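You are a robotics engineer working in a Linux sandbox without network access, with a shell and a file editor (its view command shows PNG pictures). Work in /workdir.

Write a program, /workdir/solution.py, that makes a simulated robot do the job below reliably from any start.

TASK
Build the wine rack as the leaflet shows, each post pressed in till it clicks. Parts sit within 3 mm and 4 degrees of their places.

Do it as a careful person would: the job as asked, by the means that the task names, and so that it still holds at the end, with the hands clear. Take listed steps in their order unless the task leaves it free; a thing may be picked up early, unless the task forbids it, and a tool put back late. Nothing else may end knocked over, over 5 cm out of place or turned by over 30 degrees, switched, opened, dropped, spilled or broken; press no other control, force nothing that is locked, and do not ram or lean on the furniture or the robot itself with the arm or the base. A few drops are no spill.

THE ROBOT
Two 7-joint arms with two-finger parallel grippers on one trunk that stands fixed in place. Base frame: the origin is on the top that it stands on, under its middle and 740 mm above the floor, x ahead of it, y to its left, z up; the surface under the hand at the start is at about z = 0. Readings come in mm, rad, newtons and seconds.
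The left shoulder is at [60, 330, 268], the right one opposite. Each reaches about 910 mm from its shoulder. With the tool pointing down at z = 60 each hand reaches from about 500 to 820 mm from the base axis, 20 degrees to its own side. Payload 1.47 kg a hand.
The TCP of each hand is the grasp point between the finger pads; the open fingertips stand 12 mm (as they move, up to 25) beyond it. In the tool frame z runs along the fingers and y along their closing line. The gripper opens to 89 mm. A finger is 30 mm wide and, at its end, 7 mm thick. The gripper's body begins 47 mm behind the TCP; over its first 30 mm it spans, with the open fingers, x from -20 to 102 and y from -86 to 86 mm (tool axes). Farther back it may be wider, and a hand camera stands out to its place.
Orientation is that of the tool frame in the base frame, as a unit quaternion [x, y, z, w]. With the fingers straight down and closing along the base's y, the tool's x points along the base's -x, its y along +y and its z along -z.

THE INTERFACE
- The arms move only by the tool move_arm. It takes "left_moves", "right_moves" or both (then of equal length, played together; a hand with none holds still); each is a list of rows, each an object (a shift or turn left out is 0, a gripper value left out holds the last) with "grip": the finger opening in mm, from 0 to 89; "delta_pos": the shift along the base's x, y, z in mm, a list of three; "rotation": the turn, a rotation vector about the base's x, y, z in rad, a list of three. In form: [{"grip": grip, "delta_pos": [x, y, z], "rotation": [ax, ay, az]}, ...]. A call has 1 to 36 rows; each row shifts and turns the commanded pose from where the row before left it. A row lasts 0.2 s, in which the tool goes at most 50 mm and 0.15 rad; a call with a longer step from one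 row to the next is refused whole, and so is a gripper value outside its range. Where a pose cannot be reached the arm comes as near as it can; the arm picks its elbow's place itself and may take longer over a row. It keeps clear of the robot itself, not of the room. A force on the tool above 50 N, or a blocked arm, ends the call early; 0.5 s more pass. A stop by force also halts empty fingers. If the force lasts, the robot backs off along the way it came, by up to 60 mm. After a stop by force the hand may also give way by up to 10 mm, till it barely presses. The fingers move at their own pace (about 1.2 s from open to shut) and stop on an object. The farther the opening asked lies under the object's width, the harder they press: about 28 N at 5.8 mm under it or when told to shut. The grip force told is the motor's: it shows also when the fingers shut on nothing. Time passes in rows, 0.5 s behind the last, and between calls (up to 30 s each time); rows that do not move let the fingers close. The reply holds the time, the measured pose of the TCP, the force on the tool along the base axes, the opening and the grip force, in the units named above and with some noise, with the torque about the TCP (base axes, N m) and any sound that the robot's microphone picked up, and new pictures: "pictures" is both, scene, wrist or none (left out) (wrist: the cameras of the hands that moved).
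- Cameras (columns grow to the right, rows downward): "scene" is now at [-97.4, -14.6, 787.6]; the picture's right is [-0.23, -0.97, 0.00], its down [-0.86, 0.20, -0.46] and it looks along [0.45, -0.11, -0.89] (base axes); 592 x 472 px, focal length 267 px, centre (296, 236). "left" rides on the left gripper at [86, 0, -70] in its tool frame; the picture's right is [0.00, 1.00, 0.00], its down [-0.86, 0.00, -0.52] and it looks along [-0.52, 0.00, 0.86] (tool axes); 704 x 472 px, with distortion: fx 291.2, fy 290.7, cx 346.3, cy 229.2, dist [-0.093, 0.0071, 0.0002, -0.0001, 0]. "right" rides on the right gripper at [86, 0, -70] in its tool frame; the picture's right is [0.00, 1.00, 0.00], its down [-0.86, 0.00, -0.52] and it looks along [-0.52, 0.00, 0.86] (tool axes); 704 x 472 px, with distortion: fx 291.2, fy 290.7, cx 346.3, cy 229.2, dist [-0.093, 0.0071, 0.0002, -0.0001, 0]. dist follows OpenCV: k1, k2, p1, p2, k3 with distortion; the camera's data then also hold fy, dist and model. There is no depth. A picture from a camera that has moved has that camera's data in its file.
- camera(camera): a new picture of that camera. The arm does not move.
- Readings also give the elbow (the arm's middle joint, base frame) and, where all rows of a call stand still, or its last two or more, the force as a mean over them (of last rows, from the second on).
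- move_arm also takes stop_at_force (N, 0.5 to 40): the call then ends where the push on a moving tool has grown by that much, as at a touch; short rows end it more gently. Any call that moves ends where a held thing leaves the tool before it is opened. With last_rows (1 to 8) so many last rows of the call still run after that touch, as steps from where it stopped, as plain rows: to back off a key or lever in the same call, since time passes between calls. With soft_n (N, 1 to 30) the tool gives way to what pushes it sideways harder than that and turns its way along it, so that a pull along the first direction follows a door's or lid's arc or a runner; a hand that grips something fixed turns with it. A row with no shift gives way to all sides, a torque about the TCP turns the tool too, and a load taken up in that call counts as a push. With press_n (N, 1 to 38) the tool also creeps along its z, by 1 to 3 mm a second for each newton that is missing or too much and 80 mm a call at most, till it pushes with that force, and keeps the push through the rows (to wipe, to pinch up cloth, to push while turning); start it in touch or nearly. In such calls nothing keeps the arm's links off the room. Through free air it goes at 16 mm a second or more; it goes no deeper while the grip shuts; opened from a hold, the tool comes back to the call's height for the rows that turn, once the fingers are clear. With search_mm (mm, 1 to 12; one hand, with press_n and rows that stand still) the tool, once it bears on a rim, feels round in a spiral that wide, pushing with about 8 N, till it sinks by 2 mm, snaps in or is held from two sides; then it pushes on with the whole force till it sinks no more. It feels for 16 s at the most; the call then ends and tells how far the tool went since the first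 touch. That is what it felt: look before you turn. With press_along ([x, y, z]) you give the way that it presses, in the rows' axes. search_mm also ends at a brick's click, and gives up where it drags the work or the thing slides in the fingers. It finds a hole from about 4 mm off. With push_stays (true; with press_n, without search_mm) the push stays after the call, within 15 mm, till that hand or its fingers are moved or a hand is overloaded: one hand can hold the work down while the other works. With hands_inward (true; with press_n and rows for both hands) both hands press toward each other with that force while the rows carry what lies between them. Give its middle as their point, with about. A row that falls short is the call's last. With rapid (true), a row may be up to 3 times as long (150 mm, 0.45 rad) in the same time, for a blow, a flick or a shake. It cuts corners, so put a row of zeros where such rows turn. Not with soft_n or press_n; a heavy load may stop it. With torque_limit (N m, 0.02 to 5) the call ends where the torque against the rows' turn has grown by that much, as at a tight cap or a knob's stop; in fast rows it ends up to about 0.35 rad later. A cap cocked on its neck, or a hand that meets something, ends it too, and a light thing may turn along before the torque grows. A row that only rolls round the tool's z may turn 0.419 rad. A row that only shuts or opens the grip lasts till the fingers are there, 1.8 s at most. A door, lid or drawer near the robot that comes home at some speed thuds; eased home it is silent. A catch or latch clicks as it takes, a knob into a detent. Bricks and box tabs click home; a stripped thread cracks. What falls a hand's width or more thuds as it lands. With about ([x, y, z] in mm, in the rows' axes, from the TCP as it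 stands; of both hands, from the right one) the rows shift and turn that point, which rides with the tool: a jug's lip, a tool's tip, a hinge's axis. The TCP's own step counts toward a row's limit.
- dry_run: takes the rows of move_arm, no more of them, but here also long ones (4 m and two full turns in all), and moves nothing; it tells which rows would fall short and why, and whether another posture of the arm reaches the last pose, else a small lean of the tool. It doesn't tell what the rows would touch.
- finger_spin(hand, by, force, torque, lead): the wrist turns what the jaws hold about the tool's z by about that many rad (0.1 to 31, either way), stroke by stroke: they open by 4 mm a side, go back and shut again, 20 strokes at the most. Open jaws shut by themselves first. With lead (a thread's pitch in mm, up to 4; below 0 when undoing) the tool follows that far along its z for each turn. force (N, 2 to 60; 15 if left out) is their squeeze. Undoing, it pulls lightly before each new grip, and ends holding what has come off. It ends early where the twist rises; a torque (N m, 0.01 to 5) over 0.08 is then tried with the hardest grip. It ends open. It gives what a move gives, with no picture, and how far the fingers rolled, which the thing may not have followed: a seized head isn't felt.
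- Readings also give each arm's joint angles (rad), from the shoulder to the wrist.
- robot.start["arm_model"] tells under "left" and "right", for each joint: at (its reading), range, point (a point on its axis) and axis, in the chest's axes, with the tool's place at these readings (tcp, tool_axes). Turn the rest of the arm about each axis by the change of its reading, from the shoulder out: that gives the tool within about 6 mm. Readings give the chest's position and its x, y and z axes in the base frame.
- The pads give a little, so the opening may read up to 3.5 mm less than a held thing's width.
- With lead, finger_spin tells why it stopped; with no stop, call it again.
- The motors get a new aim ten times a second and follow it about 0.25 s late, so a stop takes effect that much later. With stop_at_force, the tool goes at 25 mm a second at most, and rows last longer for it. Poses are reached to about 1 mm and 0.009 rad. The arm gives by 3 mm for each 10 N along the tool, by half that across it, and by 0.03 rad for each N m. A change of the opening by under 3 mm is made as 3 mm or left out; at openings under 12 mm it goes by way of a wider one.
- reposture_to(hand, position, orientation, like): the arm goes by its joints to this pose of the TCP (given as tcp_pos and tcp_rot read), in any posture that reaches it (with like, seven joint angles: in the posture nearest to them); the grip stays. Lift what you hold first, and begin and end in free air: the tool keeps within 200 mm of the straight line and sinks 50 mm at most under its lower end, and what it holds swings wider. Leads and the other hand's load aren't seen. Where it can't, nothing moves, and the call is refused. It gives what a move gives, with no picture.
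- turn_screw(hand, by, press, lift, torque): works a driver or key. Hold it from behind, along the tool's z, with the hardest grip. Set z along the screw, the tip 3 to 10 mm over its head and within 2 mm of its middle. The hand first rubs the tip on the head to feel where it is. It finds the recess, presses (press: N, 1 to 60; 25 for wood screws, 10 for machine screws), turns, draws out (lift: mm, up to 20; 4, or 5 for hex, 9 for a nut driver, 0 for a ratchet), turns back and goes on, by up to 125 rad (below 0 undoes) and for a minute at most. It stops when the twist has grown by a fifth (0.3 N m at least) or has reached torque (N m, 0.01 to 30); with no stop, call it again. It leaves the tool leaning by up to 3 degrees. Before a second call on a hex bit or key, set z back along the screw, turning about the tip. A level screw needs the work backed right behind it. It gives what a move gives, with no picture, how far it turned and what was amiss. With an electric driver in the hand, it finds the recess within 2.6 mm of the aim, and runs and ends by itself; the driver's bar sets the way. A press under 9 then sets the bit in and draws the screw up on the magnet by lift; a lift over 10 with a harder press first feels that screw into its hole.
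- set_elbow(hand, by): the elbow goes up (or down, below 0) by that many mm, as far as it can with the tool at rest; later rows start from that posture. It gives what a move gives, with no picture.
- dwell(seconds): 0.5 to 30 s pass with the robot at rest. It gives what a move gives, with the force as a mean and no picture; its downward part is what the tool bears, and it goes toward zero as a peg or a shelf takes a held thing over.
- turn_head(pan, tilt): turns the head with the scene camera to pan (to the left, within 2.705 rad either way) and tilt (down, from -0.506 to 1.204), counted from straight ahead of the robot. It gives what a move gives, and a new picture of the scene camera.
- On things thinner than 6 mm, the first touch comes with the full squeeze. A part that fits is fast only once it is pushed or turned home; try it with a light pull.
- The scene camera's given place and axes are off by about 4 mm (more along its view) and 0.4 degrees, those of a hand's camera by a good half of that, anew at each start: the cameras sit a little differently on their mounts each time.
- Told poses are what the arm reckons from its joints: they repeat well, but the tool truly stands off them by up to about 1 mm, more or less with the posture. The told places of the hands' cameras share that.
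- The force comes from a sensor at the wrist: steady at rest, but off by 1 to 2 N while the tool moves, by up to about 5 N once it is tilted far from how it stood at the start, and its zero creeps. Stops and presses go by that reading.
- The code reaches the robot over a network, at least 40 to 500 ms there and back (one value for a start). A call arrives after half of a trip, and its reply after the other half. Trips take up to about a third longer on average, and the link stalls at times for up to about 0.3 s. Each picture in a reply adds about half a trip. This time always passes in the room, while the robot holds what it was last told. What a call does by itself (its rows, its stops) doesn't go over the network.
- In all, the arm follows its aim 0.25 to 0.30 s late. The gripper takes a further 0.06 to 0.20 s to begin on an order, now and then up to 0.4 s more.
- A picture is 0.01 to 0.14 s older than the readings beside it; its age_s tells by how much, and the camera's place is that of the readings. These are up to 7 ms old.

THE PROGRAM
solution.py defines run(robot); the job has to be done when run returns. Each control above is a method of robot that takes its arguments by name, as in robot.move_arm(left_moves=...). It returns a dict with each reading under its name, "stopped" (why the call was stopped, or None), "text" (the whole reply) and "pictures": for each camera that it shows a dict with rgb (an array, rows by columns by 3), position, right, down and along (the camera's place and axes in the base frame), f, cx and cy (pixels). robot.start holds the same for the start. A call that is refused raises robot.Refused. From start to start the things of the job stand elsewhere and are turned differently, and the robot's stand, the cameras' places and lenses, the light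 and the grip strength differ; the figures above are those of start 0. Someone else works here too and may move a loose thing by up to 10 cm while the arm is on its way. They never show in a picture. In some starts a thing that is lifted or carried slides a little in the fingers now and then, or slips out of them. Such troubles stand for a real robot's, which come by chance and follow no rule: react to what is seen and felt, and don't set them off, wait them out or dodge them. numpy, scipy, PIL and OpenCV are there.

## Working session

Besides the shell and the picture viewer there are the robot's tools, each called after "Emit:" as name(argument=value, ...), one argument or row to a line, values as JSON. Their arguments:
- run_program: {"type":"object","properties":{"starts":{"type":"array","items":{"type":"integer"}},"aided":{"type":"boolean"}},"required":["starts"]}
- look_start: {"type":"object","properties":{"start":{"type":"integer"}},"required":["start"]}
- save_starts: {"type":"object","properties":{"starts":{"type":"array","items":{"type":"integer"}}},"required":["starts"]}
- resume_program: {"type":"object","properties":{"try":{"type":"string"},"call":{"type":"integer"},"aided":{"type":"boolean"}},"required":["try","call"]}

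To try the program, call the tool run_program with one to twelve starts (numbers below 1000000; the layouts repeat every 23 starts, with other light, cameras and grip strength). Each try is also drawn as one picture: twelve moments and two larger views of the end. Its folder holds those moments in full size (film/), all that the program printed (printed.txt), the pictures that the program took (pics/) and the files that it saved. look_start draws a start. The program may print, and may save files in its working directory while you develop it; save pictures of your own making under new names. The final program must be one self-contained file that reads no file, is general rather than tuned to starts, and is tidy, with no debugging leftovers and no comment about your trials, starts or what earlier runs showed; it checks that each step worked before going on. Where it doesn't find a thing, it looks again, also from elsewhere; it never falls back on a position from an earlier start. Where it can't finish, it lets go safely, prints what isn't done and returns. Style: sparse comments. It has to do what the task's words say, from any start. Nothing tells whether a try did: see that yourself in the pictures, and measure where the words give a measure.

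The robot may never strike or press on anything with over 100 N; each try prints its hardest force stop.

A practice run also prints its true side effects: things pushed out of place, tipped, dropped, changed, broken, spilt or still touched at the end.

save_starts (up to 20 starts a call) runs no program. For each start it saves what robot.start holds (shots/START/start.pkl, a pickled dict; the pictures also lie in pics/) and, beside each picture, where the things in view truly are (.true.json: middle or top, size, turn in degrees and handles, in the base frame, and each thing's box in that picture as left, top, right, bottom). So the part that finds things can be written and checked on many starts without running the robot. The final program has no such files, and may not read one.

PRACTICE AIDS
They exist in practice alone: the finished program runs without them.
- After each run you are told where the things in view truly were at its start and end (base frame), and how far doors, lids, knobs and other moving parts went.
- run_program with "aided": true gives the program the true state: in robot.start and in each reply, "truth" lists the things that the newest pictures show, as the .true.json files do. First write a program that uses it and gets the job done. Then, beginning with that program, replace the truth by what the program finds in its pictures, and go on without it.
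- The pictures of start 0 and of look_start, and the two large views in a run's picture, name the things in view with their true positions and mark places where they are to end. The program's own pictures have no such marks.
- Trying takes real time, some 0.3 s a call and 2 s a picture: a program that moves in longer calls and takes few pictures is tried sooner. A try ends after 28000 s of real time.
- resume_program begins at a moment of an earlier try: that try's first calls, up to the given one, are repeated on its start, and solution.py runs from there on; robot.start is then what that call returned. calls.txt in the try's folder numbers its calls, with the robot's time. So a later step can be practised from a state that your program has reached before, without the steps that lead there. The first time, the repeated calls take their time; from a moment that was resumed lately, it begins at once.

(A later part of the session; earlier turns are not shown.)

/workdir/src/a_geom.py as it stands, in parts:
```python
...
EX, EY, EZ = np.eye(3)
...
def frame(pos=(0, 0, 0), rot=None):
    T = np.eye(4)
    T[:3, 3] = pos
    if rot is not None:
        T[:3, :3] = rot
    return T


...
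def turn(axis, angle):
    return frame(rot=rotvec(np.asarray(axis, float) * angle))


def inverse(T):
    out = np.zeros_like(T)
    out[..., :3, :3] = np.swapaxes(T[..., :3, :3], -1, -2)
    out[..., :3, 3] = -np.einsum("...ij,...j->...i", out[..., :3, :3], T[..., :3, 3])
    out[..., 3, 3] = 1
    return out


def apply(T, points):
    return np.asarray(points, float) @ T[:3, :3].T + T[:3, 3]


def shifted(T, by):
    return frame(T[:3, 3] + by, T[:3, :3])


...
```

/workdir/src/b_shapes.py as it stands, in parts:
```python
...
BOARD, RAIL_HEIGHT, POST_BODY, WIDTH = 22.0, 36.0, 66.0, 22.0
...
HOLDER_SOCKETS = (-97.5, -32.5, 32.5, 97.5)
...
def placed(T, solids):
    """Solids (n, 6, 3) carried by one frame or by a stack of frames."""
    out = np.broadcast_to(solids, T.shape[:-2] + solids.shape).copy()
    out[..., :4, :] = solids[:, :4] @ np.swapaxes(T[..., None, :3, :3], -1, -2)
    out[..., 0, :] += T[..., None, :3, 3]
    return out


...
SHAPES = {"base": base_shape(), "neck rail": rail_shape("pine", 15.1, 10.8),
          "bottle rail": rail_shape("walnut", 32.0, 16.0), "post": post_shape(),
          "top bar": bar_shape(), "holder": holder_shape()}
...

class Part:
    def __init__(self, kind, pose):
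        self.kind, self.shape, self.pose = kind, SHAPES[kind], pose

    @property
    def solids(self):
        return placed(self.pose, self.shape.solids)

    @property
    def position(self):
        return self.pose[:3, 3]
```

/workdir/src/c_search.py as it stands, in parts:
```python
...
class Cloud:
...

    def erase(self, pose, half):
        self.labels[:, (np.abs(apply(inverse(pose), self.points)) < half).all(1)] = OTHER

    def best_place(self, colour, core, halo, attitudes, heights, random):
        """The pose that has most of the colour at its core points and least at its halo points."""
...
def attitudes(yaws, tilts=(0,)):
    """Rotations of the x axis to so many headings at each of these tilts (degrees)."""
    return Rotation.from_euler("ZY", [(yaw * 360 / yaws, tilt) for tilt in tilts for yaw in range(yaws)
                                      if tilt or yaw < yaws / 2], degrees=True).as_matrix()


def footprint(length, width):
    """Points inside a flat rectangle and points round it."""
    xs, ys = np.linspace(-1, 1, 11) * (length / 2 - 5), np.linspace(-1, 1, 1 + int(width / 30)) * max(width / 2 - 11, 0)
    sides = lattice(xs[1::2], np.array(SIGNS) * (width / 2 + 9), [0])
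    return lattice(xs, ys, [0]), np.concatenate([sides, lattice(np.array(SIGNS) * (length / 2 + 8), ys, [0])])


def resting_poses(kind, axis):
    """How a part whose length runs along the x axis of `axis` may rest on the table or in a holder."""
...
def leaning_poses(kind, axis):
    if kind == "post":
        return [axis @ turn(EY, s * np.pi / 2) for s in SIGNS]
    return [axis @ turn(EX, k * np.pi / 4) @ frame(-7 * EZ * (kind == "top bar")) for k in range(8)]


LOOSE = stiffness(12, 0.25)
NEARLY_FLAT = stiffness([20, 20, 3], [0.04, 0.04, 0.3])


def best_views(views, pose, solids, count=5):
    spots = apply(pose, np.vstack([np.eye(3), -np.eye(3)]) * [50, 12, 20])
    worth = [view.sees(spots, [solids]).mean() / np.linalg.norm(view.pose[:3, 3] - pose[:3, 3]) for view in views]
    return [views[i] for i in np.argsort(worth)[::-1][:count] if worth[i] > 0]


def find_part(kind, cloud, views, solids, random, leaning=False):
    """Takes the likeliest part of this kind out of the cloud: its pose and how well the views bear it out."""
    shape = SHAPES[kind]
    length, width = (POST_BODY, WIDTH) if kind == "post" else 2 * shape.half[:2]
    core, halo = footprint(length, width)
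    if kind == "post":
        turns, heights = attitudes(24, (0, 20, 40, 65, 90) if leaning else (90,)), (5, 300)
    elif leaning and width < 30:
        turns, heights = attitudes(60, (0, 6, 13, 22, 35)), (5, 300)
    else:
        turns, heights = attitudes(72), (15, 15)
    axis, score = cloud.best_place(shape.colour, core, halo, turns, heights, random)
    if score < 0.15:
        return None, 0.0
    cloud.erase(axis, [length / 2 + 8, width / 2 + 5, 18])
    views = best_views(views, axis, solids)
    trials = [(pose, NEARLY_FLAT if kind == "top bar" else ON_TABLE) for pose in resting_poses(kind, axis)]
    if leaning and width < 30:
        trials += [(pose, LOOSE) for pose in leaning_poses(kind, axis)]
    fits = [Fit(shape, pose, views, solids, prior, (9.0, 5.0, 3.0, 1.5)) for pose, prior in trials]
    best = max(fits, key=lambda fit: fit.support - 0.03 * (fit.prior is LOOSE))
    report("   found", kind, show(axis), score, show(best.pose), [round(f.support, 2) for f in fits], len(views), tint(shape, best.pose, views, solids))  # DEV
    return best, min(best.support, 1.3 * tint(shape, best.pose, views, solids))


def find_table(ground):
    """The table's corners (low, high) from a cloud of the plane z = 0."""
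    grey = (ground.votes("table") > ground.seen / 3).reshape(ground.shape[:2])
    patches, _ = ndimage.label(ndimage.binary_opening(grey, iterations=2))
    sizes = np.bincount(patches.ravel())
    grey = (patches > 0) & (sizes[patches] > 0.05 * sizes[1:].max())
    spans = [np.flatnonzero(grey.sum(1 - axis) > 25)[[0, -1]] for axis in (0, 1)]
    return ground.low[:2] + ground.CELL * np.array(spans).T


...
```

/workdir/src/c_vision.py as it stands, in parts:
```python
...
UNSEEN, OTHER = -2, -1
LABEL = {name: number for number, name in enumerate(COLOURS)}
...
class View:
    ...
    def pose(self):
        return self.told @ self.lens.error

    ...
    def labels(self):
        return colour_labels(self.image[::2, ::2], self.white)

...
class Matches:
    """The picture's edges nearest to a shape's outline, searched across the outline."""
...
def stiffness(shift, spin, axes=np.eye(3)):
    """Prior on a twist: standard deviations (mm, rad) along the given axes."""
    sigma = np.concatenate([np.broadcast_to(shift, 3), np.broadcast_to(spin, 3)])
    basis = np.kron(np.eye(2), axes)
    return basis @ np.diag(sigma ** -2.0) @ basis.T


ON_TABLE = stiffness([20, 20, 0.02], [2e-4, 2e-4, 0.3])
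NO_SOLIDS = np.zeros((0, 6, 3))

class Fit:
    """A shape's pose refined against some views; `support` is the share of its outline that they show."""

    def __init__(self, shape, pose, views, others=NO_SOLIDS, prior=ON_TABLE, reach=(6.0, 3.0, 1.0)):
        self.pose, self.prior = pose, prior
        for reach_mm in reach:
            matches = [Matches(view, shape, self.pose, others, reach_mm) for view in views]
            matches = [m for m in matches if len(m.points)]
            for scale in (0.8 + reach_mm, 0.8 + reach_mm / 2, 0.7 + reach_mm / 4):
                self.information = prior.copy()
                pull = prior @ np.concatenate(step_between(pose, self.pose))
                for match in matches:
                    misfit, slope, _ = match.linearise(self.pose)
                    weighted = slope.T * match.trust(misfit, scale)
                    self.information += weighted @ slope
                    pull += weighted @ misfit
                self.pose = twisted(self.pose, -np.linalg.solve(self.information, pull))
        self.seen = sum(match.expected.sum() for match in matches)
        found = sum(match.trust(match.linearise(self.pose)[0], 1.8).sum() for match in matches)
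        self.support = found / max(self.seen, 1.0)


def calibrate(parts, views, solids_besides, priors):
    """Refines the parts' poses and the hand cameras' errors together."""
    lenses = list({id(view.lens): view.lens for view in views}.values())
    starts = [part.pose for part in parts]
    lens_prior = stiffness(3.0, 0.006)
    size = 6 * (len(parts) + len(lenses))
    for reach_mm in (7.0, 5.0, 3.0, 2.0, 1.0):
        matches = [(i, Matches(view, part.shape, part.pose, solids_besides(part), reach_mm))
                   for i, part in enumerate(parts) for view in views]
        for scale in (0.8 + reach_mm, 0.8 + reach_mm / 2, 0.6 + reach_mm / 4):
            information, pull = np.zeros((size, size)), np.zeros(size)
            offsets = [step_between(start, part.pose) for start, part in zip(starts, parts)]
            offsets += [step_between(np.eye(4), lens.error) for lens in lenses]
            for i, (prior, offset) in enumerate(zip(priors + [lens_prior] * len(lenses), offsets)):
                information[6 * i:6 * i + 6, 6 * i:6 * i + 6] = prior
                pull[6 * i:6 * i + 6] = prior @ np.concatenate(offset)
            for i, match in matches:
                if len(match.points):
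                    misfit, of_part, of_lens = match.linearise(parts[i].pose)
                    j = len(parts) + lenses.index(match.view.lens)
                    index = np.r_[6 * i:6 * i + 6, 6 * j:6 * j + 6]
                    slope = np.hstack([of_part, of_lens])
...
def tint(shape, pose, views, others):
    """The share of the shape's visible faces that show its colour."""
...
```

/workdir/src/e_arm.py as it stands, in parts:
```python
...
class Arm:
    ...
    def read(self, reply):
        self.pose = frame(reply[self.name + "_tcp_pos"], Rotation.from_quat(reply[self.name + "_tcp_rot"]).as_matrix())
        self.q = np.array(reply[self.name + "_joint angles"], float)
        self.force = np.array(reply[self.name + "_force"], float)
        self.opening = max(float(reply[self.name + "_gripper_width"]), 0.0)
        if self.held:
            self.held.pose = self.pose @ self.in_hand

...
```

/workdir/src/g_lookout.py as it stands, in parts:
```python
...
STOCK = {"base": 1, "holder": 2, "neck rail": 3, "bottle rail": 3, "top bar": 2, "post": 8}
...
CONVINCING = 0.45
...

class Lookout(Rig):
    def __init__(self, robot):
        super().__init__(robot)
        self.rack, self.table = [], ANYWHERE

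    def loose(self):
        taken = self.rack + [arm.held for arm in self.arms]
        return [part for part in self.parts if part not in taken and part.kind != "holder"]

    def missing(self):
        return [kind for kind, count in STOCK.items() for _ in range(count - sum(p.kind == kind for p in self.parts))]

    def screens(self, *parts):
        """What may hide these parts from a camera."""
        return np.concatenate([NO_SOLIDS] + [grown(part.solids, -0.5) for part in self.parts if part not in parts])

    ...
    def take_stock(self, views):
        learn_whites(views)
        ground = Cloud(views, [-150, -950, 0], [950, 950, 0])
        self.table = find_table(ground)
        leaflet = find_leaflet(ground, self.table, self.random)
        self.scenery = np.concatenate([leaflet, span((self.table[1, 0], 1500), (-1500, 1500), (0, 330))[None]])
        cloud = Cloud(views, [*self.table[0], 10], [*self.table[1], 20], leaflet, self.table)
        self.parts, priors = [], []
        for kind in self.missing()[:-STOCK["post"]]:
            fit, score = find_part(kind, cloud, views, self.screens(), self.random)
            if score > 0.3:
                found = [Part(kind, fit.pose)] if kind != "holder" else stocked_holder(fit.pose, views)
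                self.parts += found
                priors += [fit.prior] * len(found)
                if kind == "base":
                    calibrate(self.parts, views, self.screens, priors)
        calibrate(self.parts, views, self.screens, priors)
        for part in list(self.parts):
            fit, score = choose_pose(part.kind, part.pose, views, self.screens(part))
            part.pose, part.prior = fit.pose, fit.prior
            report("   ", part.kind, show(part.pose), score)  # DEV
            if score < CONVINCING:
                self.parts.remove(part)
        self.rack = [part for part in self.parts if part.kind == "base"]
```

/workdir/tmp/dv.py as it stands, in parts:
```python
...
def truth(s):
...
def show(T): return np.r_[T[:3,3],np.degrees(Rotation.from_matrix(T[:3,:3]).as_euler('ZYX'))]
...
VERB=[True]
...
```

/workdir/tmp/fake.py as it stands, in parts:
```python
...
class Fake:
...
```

```bash
cd /workdir && python - <<'EOF'
p='src/c_search.py'; s=open(p).read()
a=s.index("def find_part"); b=s.index("def find_table")
s=s[:a]+'''def locate(kind, cloud, random, leaning=False):
    """Takes the likeliest patch for this kind of part out of the cloud, as a frame with x along its length."""
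    shape = SHAPES[kind]
    length, width = (POST_BODY, WIDTH) if kind == "post" else 2 * shape.half[:2]
    if kind == "post":
        turns, heights = attitudes(24, (0, 20, 40, 65, 90)), (5, 300)
    elif leaning and width < 30:
        turns, heights = attitudes(60, (0, 6, 13, 22, 35)), (5, 300)
    else:
        turns, heights = attitudes(72), (15, 15)
    axis, score = cloud.best_place(shape.colour, *footprint(length, width), turns, heights, random)
    if score < 0.15:
        return None
    cloud.erase(axis, [length / 2 + 8, width / 2 + 5, 18])
    return axis


def credit(shape, fit, views, solids):
    """How well the views bear out a fit, by its edges and by its colour."""
    return min(fit.support, 1.5 * tint(shape, fit.pose, views, solids))


def identify(kind, axis, views, solids, leaning=False):
    """The best fit among the ways that such a part can lie along this axis, and its credit."""
    shape, views = SHAPES[kind], best_views(views, axis, solids)
    trials = [(pose, NEARLY_FLAT if kind == "top bar" else ON_TABLE) for pose in resting_poses(kind, axis)]
    if leaning and kind != "base":
        trials += [(pose, LOOSE) for pose in leaning_poses(kind, axis)]
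    fits = [Fit(shape, pose, views, solids, prior, (9.0, 5.0, 3.0, 1.5)) for pose, prior in trials]
    best = max(fits, key=lambda fit: fit.support - 0.03 * (fit.prior is LOOSE))
    report("   identify", kind, show(axis), show(best.pose), np.array([f.support for f in fits]), len(views), tint(shape, best.pose, views, solids))  # DEV
    return best, credit(shape, best, views, solids)


'''+s[b:]
open(p,'w').write(s)
p='src/g_lookout.py'; s=open(p).read()
a=s.index("        self.parts, priors = [], []")
s=s[:a]+'''        self.parts, axes = [], {}
        for kind in self.missing()[:-STOCK["post"]]:
            axis = locate(kind, cloud, self.random)
            if axis is None:
                continue
            fit, _ = identify(kind, axis, views, self.screens())
            if kind == "holder":
                self.parts += stocked_holder(fit.pose, views)
            else:
                self.parts.append(Part(kind, fit.pose, fit.prior))
                axes[self.parts[-1]] = axis
        calibrate(self.parts, views, self.screens)
        for part in list(self.parts):
            if part in axes:
                fit, score = identify(part.kind, axes[part], views, self.screens(part))
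            else:
                near = best_views(views, part.pose, self.screens(part))
                fit = Fit(part.shape, part.pose, near, self.screens(part))
                score = credit(part.shape, fit, near, self.screens(part))
            part.pose, part.prior = fit.pose, fit.prior
            part.score = score  # DEV
            if score < CONVINCING:
                self.parts.remove(part)
        calibrate(self.parts, views, self.screens)
        self.rack = [part for part in self.parts if part.kind == "base"]
'''
s=s.replace('''class Lookout(Rig):''','''def stocked_holder(pose, views):
    """A holder and its posts, the way round in which the views show them."""
    ways = [[Part("holder", way)] + [Part("post", way @ frame([x, 0, 42])) for x in HOLDER_SOCKETS]
            for way in (pose, pose @ frame([0, 56, 0]) @ turn(EZ, np.pi))]
    return max(ways, key=lambda parts: sum(tint(post.shape, post.pose, views, NO_SOLIDS) for post in parts[1:]))


class Lookout(Rig):''')
open(p,'w').write(s)
p='src/c_vision.py'; s=open(p).read()
s=s.replace("def calibrate(parts, views, solids_besides, priors):","def calibrate(parts, views, solids_besides):")
s=s.replace("    starts = [part.pose for part in parts]\n    lens_prior = stiffness(3.0, 0.006)\n","    starts = [part.pose for part in parts]\n    priors = [part.prior for part in parts] + [stiffness(3.0, 0.006)] * len(lenses)\n")
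s=s.replace("zip(priors + [lens_prior] * len(lenses), offsets)","zip(priors, offsets)")
s=s.replace('''        matches = [(i, Matches(view, part.shape, part.pose, solids_besides(part), reach_mm))
                   for i, part in enumerate(parts) for view in views]''','''        matches = [(i, Matches(view, part.shape, part.pose, others, reach_mm))
                   for i, (part, others) in enumerate(zip(parts, map(solids_besides, parts))) for view in views]''')
s=s.replace('''class Fit:''','''class Part:
    """A thing on the table or in a hand; `prior` tells which ways it is free to have moved."""

    def __init__(self, kind, pose, prior=ON_TABLE):
        self.kind, self.shape, self.pose, self.prior = kind, SHAPES[kind], pose, prior

    @property
    def solids(self):
        return placed(self.pose, self.shape.solids)

    @property
    def position(self):
        return self.pose[:3, 3]


class Fit:''')
open(p,'w').write(s)
p='src/b_shapes.py'; s=open(p).read()
s=s[:s.index("class Part:")].rstrip()+"\n"
open(p,'w').write(s)
EOF
cat > tmp/c3.py <<'EOF'
from fake import *
import g_lookout; from g_lookout import *
g_lookout.report=c_search.report; g_lookout.show=show
def stock(s,name=None):
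    V=views(name or f'010_start{s}'); L=Lookout(Fake(s)); L.take_stock(V); return V,L
if __name__=='__main__':
  VERB[0]=len(sys.argv)==2
  for s in map(int,sys.argv[1:]):
    t=time.time(); V,L=stock(s,'008_start12' if s==12 else None); T=truth(s); print('==',s,round(time.time()-t),L.missing(),[np.r_[v.lens.error[:3,3],1000*Rotation.from_matrix(v.lens.error[:3,:3]).as_rotvec()] for v in (V[0],V[-1])])
    for k in STOCK:
        P=[p for p in L.parts if p.kind==k]; E=[]
        for p in P:
            q=min([q for q in T if q.kind==k],key=lambda q:np.linalg.norm(q.position-p.position)); E.append(p.position-q.position)
            if k=='top bar': print('     ',show(p.pose),q.tilt)
        print('  ',k,np.array([p.score for p in P]),np.mean(E,0),np.abs(E).max(0))
EOF
cd tmp && (python c3.py 23 24 25 26 27 28 > o1.txt & python c3.py 29 30 31 32 33 34 12 > o2.txt; wait); cat o1.txt o2.txt
```

```text
== 23 18 [] [array([ 1.4 ,  2.4 , -1.42, -2.93,  1.81,  1.16]), array([ 1.04,  4.55,  0.52, -3.  , -2.2 , -4.28])]
   base [0.86] [-1.02 -0.17 -0.01] [1.02 0.17 0.01]
   holder [0.87 0.84] [-0.74  0.25 -0.01] [0.92 0.55 0.02]
   neck rail [0.86 0.9  0.94] [-0.89 -0.49 -0.02] [1.09 0.6  0.03]
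   bottle rail [0.9  0.89 0.86] [-1.34  0.8   0.02] [1.44 1.12 0.04]
      [ 294.   -708.71   16.49   42.27   -0.63   -1.98] 0
      [277.83 330.12  10.31  25.51  -0.03 -88.49] 90
   top bar [0.86 0.78] [-0.59  0.7  -0.1 ] [1.17 1.29 0.69]
   post [0.93 0.91 0.9  0.9  0.89 0.88 0.86 0.85] [-0.9   0.17 -0.  ] [1.36 0.81 0.01]
== 24 22 [] [array([-2.49,  0.93,  1.82, -2.36, -0.69, -1.54]), array([ 0.53,  0.26,  2.63,  2.95,  1.74, -2.65])]
   base [0.86] [ 0.51  0.23 -0.  ] [0.51 0.23 0.  ]
   holder [0.88 0.9 ] [0.38 0.16 0.  ] [0.5  0.63 0.01]
   neck rail [0.93 0.93 0.92] [0.24 0.2  0.01] [0.71 0.68 0.01]
   bottle rail [0.94 0.93 0.93] [ 0.36  0.03 -0.  ] [0.92 0.46 0.  ]
      [ 370.26 -477.92   15.82  141.91   -0.03  179.02] 180
      [260.82 521.87  19.01  31.76   2.73  -1.57] 5
   top bar [0.85 0.71] [ 0.04  0.48 -0.09] [0.26 0.87 0.18]
   post [0.91 0.91 0.87 0.85 0.89 0.89 0.88 0.92] [ 0.34  0.1  -0.  ] [0.71 0.26 0.01]
== 25 20 [] [array([-1.99,  0.43,  5.13,  1.73,  0.63,  0.31]), array([ 0.57, -0.12,  0.34,  1.67,  5.13, -0.23])]
   base [0.87] [ 0.27 -0.77 -0.02] [0.27 0.77 0.02]
   holder [0.9  0.89] [ 0.31  0.   -0.  ] [0.5  0.25 0.01]
   neck rail [0.94 0.93 0.93] [ 0.43 -0.51 -0.01] [0.77 0.78 0.03]
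   bottle rail [0.92 0.9  0.9 ] [ 0.52 -0.27  0.02] [0.68 0.87 0.02]
      [547.21 265.28  15.37  23.87  -0.06   0.91] 0
      [ 429.61 -624.48   14.6    25.03    0.2   177.39] 180
   top bar [0.85 0.85] [ 0.41 -0.1  -1.01] [1.21 0.48 1.4 ]
   post [0.89 0.88 0.87 0.93 0.89 0.87 0.88 0.89] [ 0.22 -0.23 -0.01] [0.79 0.45 0.02]
== 26 19 [] [array([-0.55, -0.26, -1.12, -2.67,  0.32,  1.57]), array([-1.93, -0.88, -3.78, -0.88, -4.23,  2.49])]
   base [0.8] [ 0.84  1.27 -0.01] [0.84 1.27 0.01]
   holder [0.86 0.7 ] [-0.1  -0.43 -0.01] [0.48 0.47 0.01]
   neck rail [0.86 0.86 0.84] [-0.51  0.33  0.02] [0.77 0.86 0.03]
   bottle rail [0.79 0.77 0.71] [ 0.74  0.53 -0.02] [0.87 0.91 0.03]
      [182.09 527.63  15.69  19.63   0.24   2.84] 0
      [ 430.   -439.49   10.67    9.58   -0.22   92.63] 90
   top bar [0.7  0.76] [ 0.05 -0.43 -0.32] [1.   0.49 0.33]
   post [0.87 0.84 0.73 0.89 0.84 0.85 0.83 0.8 ] [-0.11 -0.33 -0.01] [0.8  1.   0.01]
== 27 19 [] [array([ 2.47,  1.17, -2.51,  1.52, -7.25, -0.15]), array([ 0.55,  2.06, -4.  ,  5.25,  2.73,  0.11])]
   base [0.73] [-0.34  0.05  0.  ] [0.34 0.05 0.  ]
   holder [0.77 0.89] [0.54 0.13 0.  ] [0.64 1.41 0.  ]
   neck rail [0.92 0.86 0.86] [ 0.47  0.56 -0.01] [0.54 0.88 0.03]
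   bottle rail [0.8  0.79 0.83] [-0.54 -0.4   0.02] [1.03 0.94 0.02]
      [411.15 669.32  17.5    8.79   0.14   5.48] 0
      [ 335.93 -373.63   15.08    8.74   -0.09    1.42] 0
   top bar [0.77 0.81] [1.04 0.35 0.29] [1.15 1.32 1.5 ]
   post [0.8  0.83 0.83 0.8  0.9  0.91 0.92 0.92] [0.52 0.13 0.  ] [1.05 0.65 0.01]
== 28 18 ['top bar'] [array([-3.98,  4.08,  5.87, -2.32, -1.14,  2.41]), array([-1.48,  3.53, -4.91,  2.81,  2.28, -1.13])]
   base [0.85] [-1.06  0.7  -0.02] [1.06 0.7  0.02]
   holder [0.83 0.61] [-0.86  0.79  0.01] [1.29 1.05 0.01]
   neck rail [0.91 0.59 0.9 ] [2.05 0.18 0.01] [9.07 0.89 0.01]
   bottle rail [0.88 0.92 0.92] [-0.98  0.65 -0.02] [1.19 1.18 0.02]
      [ 268.8  -434.47   10.74    5.41    0.27   93.88] 90
   top bar [0.78] [-0.2   1.53 -0.26] [0.2  1.53 0.26]
   post [0.91 0.93 0.89 0.9  0.91 0.93 0.91 0.92] [-0.93  0.46  0.  ] [1.45 0.78 0.01]
== 29 18 [] [array([-1.64,  0.61, -0.35, -1.2 , -3.26,  1.34]), array([-1.13,  3.15,  1.57, -1.54,  1.56, -1.93])]
   base [0.86] [ 0.54  0.1  -0.01] [0.54 0.1  0.01]
   holder [0.87 0.87] [0.33 0.13 0.  ] [0.39 0.76 0.01]
   neck rail [0.9  0.89 0.85] [0.46 0.14 0.01] [0.78 0.61 0.02]
   bottle rail [0.89 0.86 0.87] [ 0.28  0.01 -0.  ] [0.35 0.37 0.  ]
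      [381.63 576.05  15.92  17.58  -0.06   2.1 ] 0
      [ 317.42 -469.89   16.33   61.96   -1.76    4.07] 2
   top bar [0.77 0.55] [-2.97 -4.92 -0.87] [ 6.58 10.89  1.67]
   post [0.91 0.91 0.87 0.88 0.88 0.85 0.89 0.9 ] [ 0.35 -0.03 -0.  ] [0.67 0.25 0.01]
== 30 20 ['top bar'] [array([-1.85,  1.19, -6.  ,  1.47, -0.1 ,  1.95]), array([-1.44,  0.69, -3.91,  2.22, -4.39,  6.42])]
   base [0.88] [ 0.09  0.74 -0.01] [0.09 0.74 0.01]
   holder [0.94 0.67] [0.2  0.78 0.01] [0.38 1.51 0.01]
   neck rail [0.91 0.89 0.93] [-0.03  0.78  0.  ] [0.31 1.17 0.01]
   bottle rail [0.92 0.94 0.93] [-0.03  0.44 -0.  ] [0.12 0.66 0.01]
      [401.28 496.24  15.84 160.08  -0.07  -1.64] 0
   top bar [0.77] [ 0.28  1.24 -0.16] [0.28 1.24 0.16]
   post [0.91 0.94 0.94 0.92 0.9  0.9  0.89 0.9 ] [ 0.14  0.7  -0.  ] [0.29 0.93 0.  ]
== 31 18 ['top bar'] [array([-0.92,  1.15,  1.81, -7.39,  4.43,  0.93]), array([-1.57,  2.49, -0.85, -0.25,  1.43, -2.56])]
   base [0.84] [-0.6  -0.15 -0.02] [0.6  0.15 0.02]
   holder [0.88 0.63] [-0.73 -0.52 -0.  ] [1.02 0.68 0.01]
   neck rail [0.9  0.94 0.94] [-0.77 -0.71  0.01] [1.14 0.81 0.02]
   bottle rail [0.91 0.89 0.93] [-0.37 -0.12 -0.01] [1.03 0.38 0.01]
      [ 323.25 -340.64   15.53   13.62   -0.21   -0.34] 0
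   top bar [0.83] [ 0.25  0.36 -0.47] [0.25 0.36 0.47]
   post [0.9  0.88 0.87 0.88 0.88 0.9  0.92 0.91] [-0.69 -0.72 -0.  ] [0.96 1.53 0.01]
== 32 19 [] [array([-1.99,  1.44, -0.38, -1.93,  1.83, -5.12]), array([-4.98,  0.39,  1.45, -0.14,  3.3 ,  1.49])]
   base [0.85] [ 0.75  1.18 -0.01] [0.75 1.18 0.01]
   holder [0.84 0.88] [0.56 0.89 0.  ] [0.62 1.87 0.02]
   neck rail [0.84 0.84 0.83] [0.51 1.26 0.03] [0.74 1.56 0.03]
   bottle rail [0.89 0.87 0.87] [ 0.96  0.84 -0.03] [1.21 1.32 0.03]
      [602.55 270.63  16.93 119.87  -0.13  -4.22] 0
      [ 372.16 -581.68   15.38   40.17   -0.1   178.19] 180
   top bar [0.84 0.87] [0.86 0.47 0.16] [1.16 1.63 0.93]
   post [0.86 0.88 0.84 0.85 0.92 0.92 0.93 0.9 ] [0.54 0.79 0.  ] [0.87 1.17 0.01]
== 33 18 ['top bar'] [array([-0.61,  0.9 ,  2.02,  4.14, -0.73,  1.19]), array([-1.96,  1.34, -2.22,  1.1 ,  0.06,  2.95])]
   base [0.85] [-0.94 -0.68 -0.01] [0.94 0.68 0.01]
   holder [0.84 0.64] [-0.5  -0.01  0.  ] [0.54 0.38 0.01]
   neck rail [0.88 0.81 0.9 ] [-0.72 -0.01  0.  ] [0.93 0.23 0.01]
   bottle rail [0.89 0.9  0.89] [-0.61  0.14 -0.01] [0.66 0.25 0.01]
      [321.67 629.9   17.29  62.67   1.26   2.26] 2
   top bar [0.72] [-0.33  0.9  -0.71] [0.33 0.9  0.71]
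   post [0.89 0.88 0.88 0.89 0.89 0.88 0.89 0.88] [-0.51 -0.09  0.  ] [0.68 0.27 0.01]
== 34 19 [] [array([ 0.57, -0.17, -1.81,  4.03,  0.54, -5.51]), array([-1.62,  0.39, -3.82, -1.41,  2.11, -3.63])]
   base [0.87] [-0.28 -0.06 -0.01] [0.28 0.06 0.01]
   holder [0.88 0.87] [-0.36  0.3   0.  ] [0.87 0.74 0.01]
   neck rail [0.88 0.92 0.9 ] [-0.59  0.41  0.  ] [0.68 0.71 0.01]
   bottle rail [0.87 0.87 0.86] [-0.18  0.51 -0.  ] [0.27 0.98 0.01]
      [353.4  694.48  15.97   0.53  -0.18   5.39] 0
      [ 306.27 -362.96   15.62   10.37   -0.04    1.56] 0
   top bar [0.79 0.72] [-0.16  1.26 -0.21] [0.6  1.48 0.38]
   post [0.88 0.89 0.89 0.88 0.89 0.91 0.91 0.91] [-0.38  0.21 -0.  ] [0.77 0.33 0.01]
== 12 13 [] [array([ 2.02, -2.27, -2.41, -2.18, -7.09,  2.79]), array([-1.21,  1.62,  3.28, -6.27, -1.33,  3.23])]
   base [0.83] [-0.76  0.02 -0.01] [0.76 0.02 0.01]
   holder [0.92 0.89] [-0.19 -0.06  0.01] [0.24 0.5  0.01]
   neck rail [0.87 0.9  0.9 ] [-0.42  0.18 -0.  ] [0.45 0.23 0.  ]
   bottle rail [0.91 0.92 0.9 ] [-0.2  -0.01 -0.  ] [0.35 0.42 0.01]
      [140.66  55.15  16.19  22.33  -0.23   2.66] 0
      [ 143.93 -484.01   16.02   74.9     0.1  -178.78] 0
   top bar [0.89 0.9 ] [   1.3  -268.43    0.1 ] [  2.93 538.01   0.19]
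   post [0.88 0.91 0.92 0.9  0.9  0.91 0.92 0.9 ] [-0.46 -0.22 -0.  ] [0.66 0.43 0.01]
```

```bash
cd /workdir/tmp && for s in 28 29 30 31 33; do python c3.py $s | grep -E "identify top|==" ; python -c "
from dv import *
print([(show(p.pose),p.tilt) for p in truth($s) if p.kind=='top bar'])"; done; python c3.py 28 | grep -E "identify neck"
```

```text
   identify top bar [ 270.76 -443.29   15.      6.14    0.      0.  ] [ 269.56 -435.3     4.58    5.34    0.37   93.76] [0.53 0.51 0.58 0.73] 5 0.9
   identify top bar [ 270.76 -443.29   15.      6.14    0.      0.  ] [ 268.86 -434.47   10.66    5.37    0.18   93.7 ] [0.54 0.52 0.59 0.78] 4 0.99
== 28 13 ['top bar'] [array([-3.98,  4.08,  5.87, -2.32, -1.14,  2.41]), array([-1.48,  3.53, -4.91,  2.81,  2.28, -1.13])]
[(array([343., 495.,  20.,   0.,   0.,   0.]), 0), (array([ 269., -436.,   11.,   30.,    0.,   90.]), 90)]
   identify top bar [383.99 574.61  15.    18.88   0.     0.  ] [382.46 575.16  12.42  17.71   0.06   1.17] [0.69 0.36 0.4  0.41] 5 1.0
   identify top bar [ 321.4  -472.08   15.     61.92    0.      0.  ] [ 321.64 -469.72   17.67   61.72   -1.54    1.22] [0.5  0.29 0.24 0.3 ] 5 1.0
   identify top bar [383.99 574.61  15.    18.88   0.     0.  ] [381.67 575.96  15.96  17.59  -0.06   1.77] [0.77 0.36 0.33 0.32] 5 1.0
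   identify top bar [ 321.4  -472.08   15.     61.92    0.      0.  ] [ 318.1  -468.7    16.53   62.07   -1.99    3.82] [0.55 0.29 0.41 0.33] 5 1.0
== 29 14 [] [array([-1.64,  0.61, -0.35, -1.2 , -3.26,  1.34]), array([-1.13,  3.15,  1.57, -1.54,  1.56, -1.93])]
[(array([ 381.,  575.,   16., -163.,    0.,    0.]), 0), (array([ 324., -459.,   18.,   62.,    0.,    2.]), 2)]
   identify top bar [400.63 494.55  15.   159.9    0.     0.  ] [401.08 495.33   8.43 160.     0.01  -1.24] [0.76 0.6  0.5  0.51] 4 1.0
   identify top bar [400.63 494.55  15.   159.9    0.     0.  ] [401.21 496.12  15.91 160.09  -0.02  -1.22] [0.77 0.41 0.4  0.36] 4 1.0
== 30 14 ['top bar'] [array([-1.85,  1.19, -6.  ,  1.47, -0.1 ,  1.95]), array([-1.44,  0.69, -3.91,  2.22, -4.39,  6.42])]
[(array([401., 495.,  16., 160.,   0.,   0.]), 0), (array([ 343., -475.,   20.,    0.,    0.,    0.]), 0)]
   identify top bar [ 325.02 -343.03   15.     13.02    0.      0.  ] [ 327.71 -341.39   13.88   13.39   -0.19    0.9 ] [0.78 0.35 0.5  0.48] 5 1.0
   identify top bar [ 325.02 -343.03   15.     13.02    0.      0.  ] [ 323.41 -340.22   15.61   13.67   -0.14    0.91] [0.83 0.39 0.37 0.44] 5 1.0
== 31 14 ['top bar'] [array([-0.92,  1.15,  1.81, -7.39,  4.43,  0.93]), array([-1.57,  2.49, -0.85, -0.25,  1.43, -2.56])]
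[(array([343., 595.,  20.,   0.,   0.,   0.]), 0), (array([ 323., -341.,   16., -166.,    0.,    0.]), 0)]
   identify top bar [324.71 637.34  15.    62.91   0.     0.  ] [321.38 628.92  19.77  62.48   1.21   2.  ] [0.7  0.24 0.32 0.32] 5 0.99
   identify top bar [324.71 637.34  15.    62.91   0.     0.  ] [321.72 629.82  17.4   62.64   1.24   1.96] [0.72 0.29 0.33 0.32] 5 0.99
== 33 14 ['top bar'] [array([-0.61,  0.9 ,  2.02,  4.14, -0.73,  1.19]), array([-1.96,  1.34, -2.22,  1.1 ,  0.06,  2.95])]
[(array([322., 629.,  18.,  63.,   0.,   2.]), 2), (array([ 292., -325.,   20.,    0.,    0.,    0.]), 0)]
   identify neck rail [363.21 581.6   15.   158.47   0.     0.  ] [359.69 580.84  18.   158.42  -0.    -0.  ] [0.57 0.51 0.36 0.41] 5 1.0
   identify neck rail [608.97 363.24  15.   173.     0.     0.  ] [607.94 361.51  18.01 171.62   0.    -0.  ] [0.64 0.58 0.44 0.43] 3 0.77
   identify neck rail [530.95 154.34  15.   123.03   0.     0.  ] [528.74 155.75  18.   122.85  -0.   180.  ] [0.35 0.36 0.27 0.32] 5 0.78
   identify neck rail [363.21 581.6   15.   158.47   0.     0.  ] [355.52 580.28  18.01 158.23  -0.    -0.  ] [0.91 0.6  0.42 0.48] 5 1.0
   identify neck rail [608.97 363.24  15.   173.     0.     0.  ] [609.89 362.29  18.   171.34  -0.   180.  ] [0.55 0.59 0.49 0.46] 2 0.96
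   identify neck rail [530.95 154.34  15.   123.03   0.     0.  ] [526.59 151.87  18.   122.74  -0.    -0.  ] [0.9  0.78 0.37 0.36] 5 1.0
```

```bash
cd /workdir && python - <<'EOF'
p='src/c_search.py'; s=open(p).read()
s=s.replace('''    def erase(self, pose, half):
        self.labels[:, (np.abs(apply(inverse(pose), self.points)) < half).all(1)] = OTHER
''','''    def erase(self, colour, pose, half):
        within = (np.abs(apply(inverse(pose), self.points)) < half).all(1)
        self.labels[within & (self.labels == LABEL[colour])] = OTHER
''')
s=s.replace("cloud.erase(axis, [length / 2 + 8, width / 2 + 5, 18])","cloud.erase(shape.colour, axis, [length / 2 + 8, width / 2 + 5, 22])")
s=s.replace("turns, heights = attitudes(72), (15, 15)",'turns, heights = attitudes(72), (10, 25) if kind == "top bar" else (15, 15)')
a=s.index("def identify"); b=s.index("def find_table")
s=s[:a]+'''def fit_sliding(shape, pose, views, solids, prior):
    """A fit that is also tried some way along the part's length, where few edges tell its place."""
    first = Fit(shape, pose, views, solids, prior, WIDE_REACH)
    along = first.pose[:3, shape.half.argmax()]
    return max([first] + [Fit(shape, shifted(first.pose, way * along), views, solids, prior) for way in (-18, -9, 9, 18)],
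               key=lambda fit: fit.support - 0.02 * (fit is not first))


def identify(kind, axis, views, solids, leaning=False):
    """The best fit among the ways that such a part can lie along this axis, and its credit."""
    shape, views = SHAPES[kind], best_views(views, axis, solids)
    trials = [(pose, NEARLY_FLAT if kind == "top bar" else ON_TABLE) for pose in resting_poses(kind, axis)]
    if leaning and kind != "base":
        trials += [(pose, LOOSE) for pose in leaning_poses(kind, axis)]

    def merit(fit):
        return fit.support - 0.03 * (fit.prior is LOOSE)

    fits = [Fit(shape, pose, views, solids, prior, WIDE_REACH) for pose, prior in trials]
    first = np.array([f.support for f in fits])  # DEV
    fits = [fit_sliding(shape, fit.pose, views, solids, fit.prior) for fit in sorted(fits, key=merit)[-3:]]
    best = max(fits, key=merit)
    report("   identify", kind, show(axis), show(best.pose), first, np.array([f.support for f in fits]), len(views), tint(shape, best.pose, views, solids))  # DEV
    return best, credit(shape, best, views, solids)


'''+s[b:]
s=s.replace("NEARLY_FLAT = stiffness([20, 20, 3], [0.04, 0.04, 0.3])\n","NEARLY_FLAT = stiffness([20, 20, 3], [0.04, 0.04, 0.3])\nWIDE_REACH = (9.0, 5.0, 3.0, 1.5)\n")
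open(p,'w').write(s)
p='src/g_lookout.py'; s=open(p).read()
s=s.replace("[*self.table[1], 20]","[*self.table[1], 25]")
open(p,'w').write(s)
EOF
cd tmp && (python c3.py 23 28 29  > o1.txt & python c3.py 30 31 33  > o2.txt; wait); cat o1.txt o2.txt
```

```text
== 23 32 [] [array([ 1.39,  2.4 , -1.41, -2.92,  1.83,  1.15]), array([ 1.04,  4.55,  0.53, -3.01, -2.19, -4.29])]
   base [0.86] [-1.03 -0.17 -0.02] [1.03 0.17 0.02]
   holder [0.87 0.84] [-0.75  0.25 -0.01] [0.93 0.55 0.02]
   neck rail [0.86 0.9  0.94] [-0.89 -0.49 -0.03] [1.09 0.61 0.04]
   bottle rail [0.9  0.89 0.86] [-1.34  0.8   0.04] [1.44 1.11 0.06]
      [ 293.99 -708.71   16.52   42.27   -0.63   -2.  ] 0
      [277.82 330.12  10.3   25.51  -0.03 -88.46] 90
   top bar [0.86 0.78] [-0.59  0.71 -0.09] [1.18 1.29 0.7 ]
   post [0.93 0.91 0.9  0.9  0.89 0.88 0.86 0.85] [-0.9   0.17 -0.  ] [1.36 0.81 0.01]
== 28 34 [] [array([-3.91,  4.04,  5.87, -2.35, -1.24,  2.42]), array([-1.47,  3.52, -4.9 ,  2.81,  2.25, -1.13])]
   base [0.85] [-1.05  0.69 -0.03] [1.05 0.69 0.03]
   holder [0.83 0.87] [-0.85  0.76  0.01] [1.28 0.99 0.01]
   neck rail [0.91 0.93 0.9 ] [-1.55  0.71  0.01] [1.78 0.92 0.02]
   bottle rail [0.88 0.92 0.92] [-0.96  0.65 -0.03] [1.17 1.17 0.04]
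      [ 268.82 -434.47   10.72    5.41    0.27   93.9 ] 90
      [341.23 495.04  20.02  -0.01   0.03  -0.23] 0
   top bar [0.78 0.88] [-0.97  0.79 -0.13] [1.77 1.53 0.28]
   post [0.91 0.93 0.91 0.9  0.91 0.93 0.91 0.91] [-0.91  0.47  0.  ] [1.42 0.79 0.01]
== 29 34 [] [array([-1.64,  0.6 , -0.36, -1.24, -3.26,  1.35]), array([-1.13,  3.15,  1.55, -1.54,  1.59, -1.94])]
   base [0.86] [ 0.53  0.1  -0.02] [0.53 0.1  0.02]
   holder [0.87 0.87] [0.33 0.13 0.01] [0.39 0.78 0.01]
   neck rail [0.9  0.89 0.86] [0.46 0.15 0.01] [0.78 0.61 0.02]
   bottle rail [0.89 0.86 0.88] [0.28 0.01 0.  ] [0.35 0.37 0.01]
      [381.64 576.06  15.92  17.57  -0.07   2.09] 0
      [ 323.35 -459.36   16.98   62.1    -1.82    3.05] 2
   top bar [0.77 0.66] [-0.    0.35 -0.55] [0.65 1.06 1.02]
   post [0.92 0.91 0.86 0.88 0.86 0.85 0.89 0.9 ] [ 0.35 -0.02  0.  ] [0.68 0.25 0.01]
== 30 32 [] [array([-1.85,  1.19, -5.99,  1.47, -0.09,  1.95]), array([-1.46,  0.65, -3.92,  2.12, -4.36,  6.39])]
   base [0.88] [ 0.08  0.74 -0.01] [0.08 0.74 0.01]
   holder [0.94 0.88] [0.2  0.8  0.01] [0.38 1.51 0.01]
   neck rail [0.91 0.88 0.93] [-0.04  0.78  0.01] [0.3  1.17 0.01]
   bottle rail [0.92 0.94 0.93] [-0.03  0.45 -0.  ] [0.12 0.66 0.01]
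      [401.28 496.24  15.84 160.08  -0.07  -1.65] 0
      [ 343.   -474.18   19.14   -0.13    0.16    2.5 ] 0
   top bar [0.77 0.81] [ 0.14  1.03 -0.51] [0.28 1.24 0.86]
   post [0.91 0.94 0.93 0.92 0.9  0.89 0.89 0.89] [ 0.14  0.71 -0.  ] [0.31 0.94 0.01]
== 31 34 [] [array([-0.94,  1.14,  1.81, -7.43,  4.48,  0.93]), array([-1.56,  2.5 , -0.84, -0.2 ,  1.41, -2.55])]
   base [0.84] [-0.6  -0.15 -0.03] [0.6  0.15 0.03]
   holder [0.88 0.88] [-0.73 -0.54 -0.01] [1.02 0.72 0.01]
   neck rail [0.9  0.94 0.94] [-0.77 -0.71  0.02] [1.14 0.81 0.02]
   bottle rail [0.91 0.89 0.93] [-0.37 -0.12 -0.02] [1.03 0.38 0.03]
      [ 323.27 -340.67   15.54   13.61   -0.2    -0.42] 0
      [342.08 593.51  19.91  -0.07  -0.06   0.93] 0
   top bar [0.79 0.89] [-0.33 -0.58 -0.28] [0.92 1.49 0.46]
   post [0.9  0.89 0.88 0.89 0.88 0.9  0.92 0.91] [-0.7  -0.72 -0.01] [0.96 1.52 0.01]
== 33 33 [] [array([-0.63,  0.93,  2.02,  4.21, -0.68,  1.22]), array([-1.94,  1.37, -2.17,  1.2 ,  0.01,  2.97])]
   base [0.85] [-0.93 -0.69 -0.02] [0.93 0.69 0.02]
   holder [0.84 0.75] [-0.49  0.    0.01] [0.53 0.36 0.01]
   neck rail [0.88 0.81 0.9 ] [-0.71 -0.02  0.  ] [0.92 0.25 0.01]
   bottle rail [0.89 0.91 0.89] [-0.61  0.14 -0.01] [0.66 0.25 0.02]
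      [321.65 629.89  17.28  62.67   1.26   2.33] 2
      [ 292.   -324.93   19.63   -0.33    0.55    2.14] 0
   top bar [0.72 0.7 ] [-0.17  0.48 -0.54] [0.35 0.89 0.72]
   post [0.89 0.88 0.84 0.89 0.89 0.89 0.88 0.87] [-0.51 -0.1   0.01] [0.7  0.27 0.02]
```

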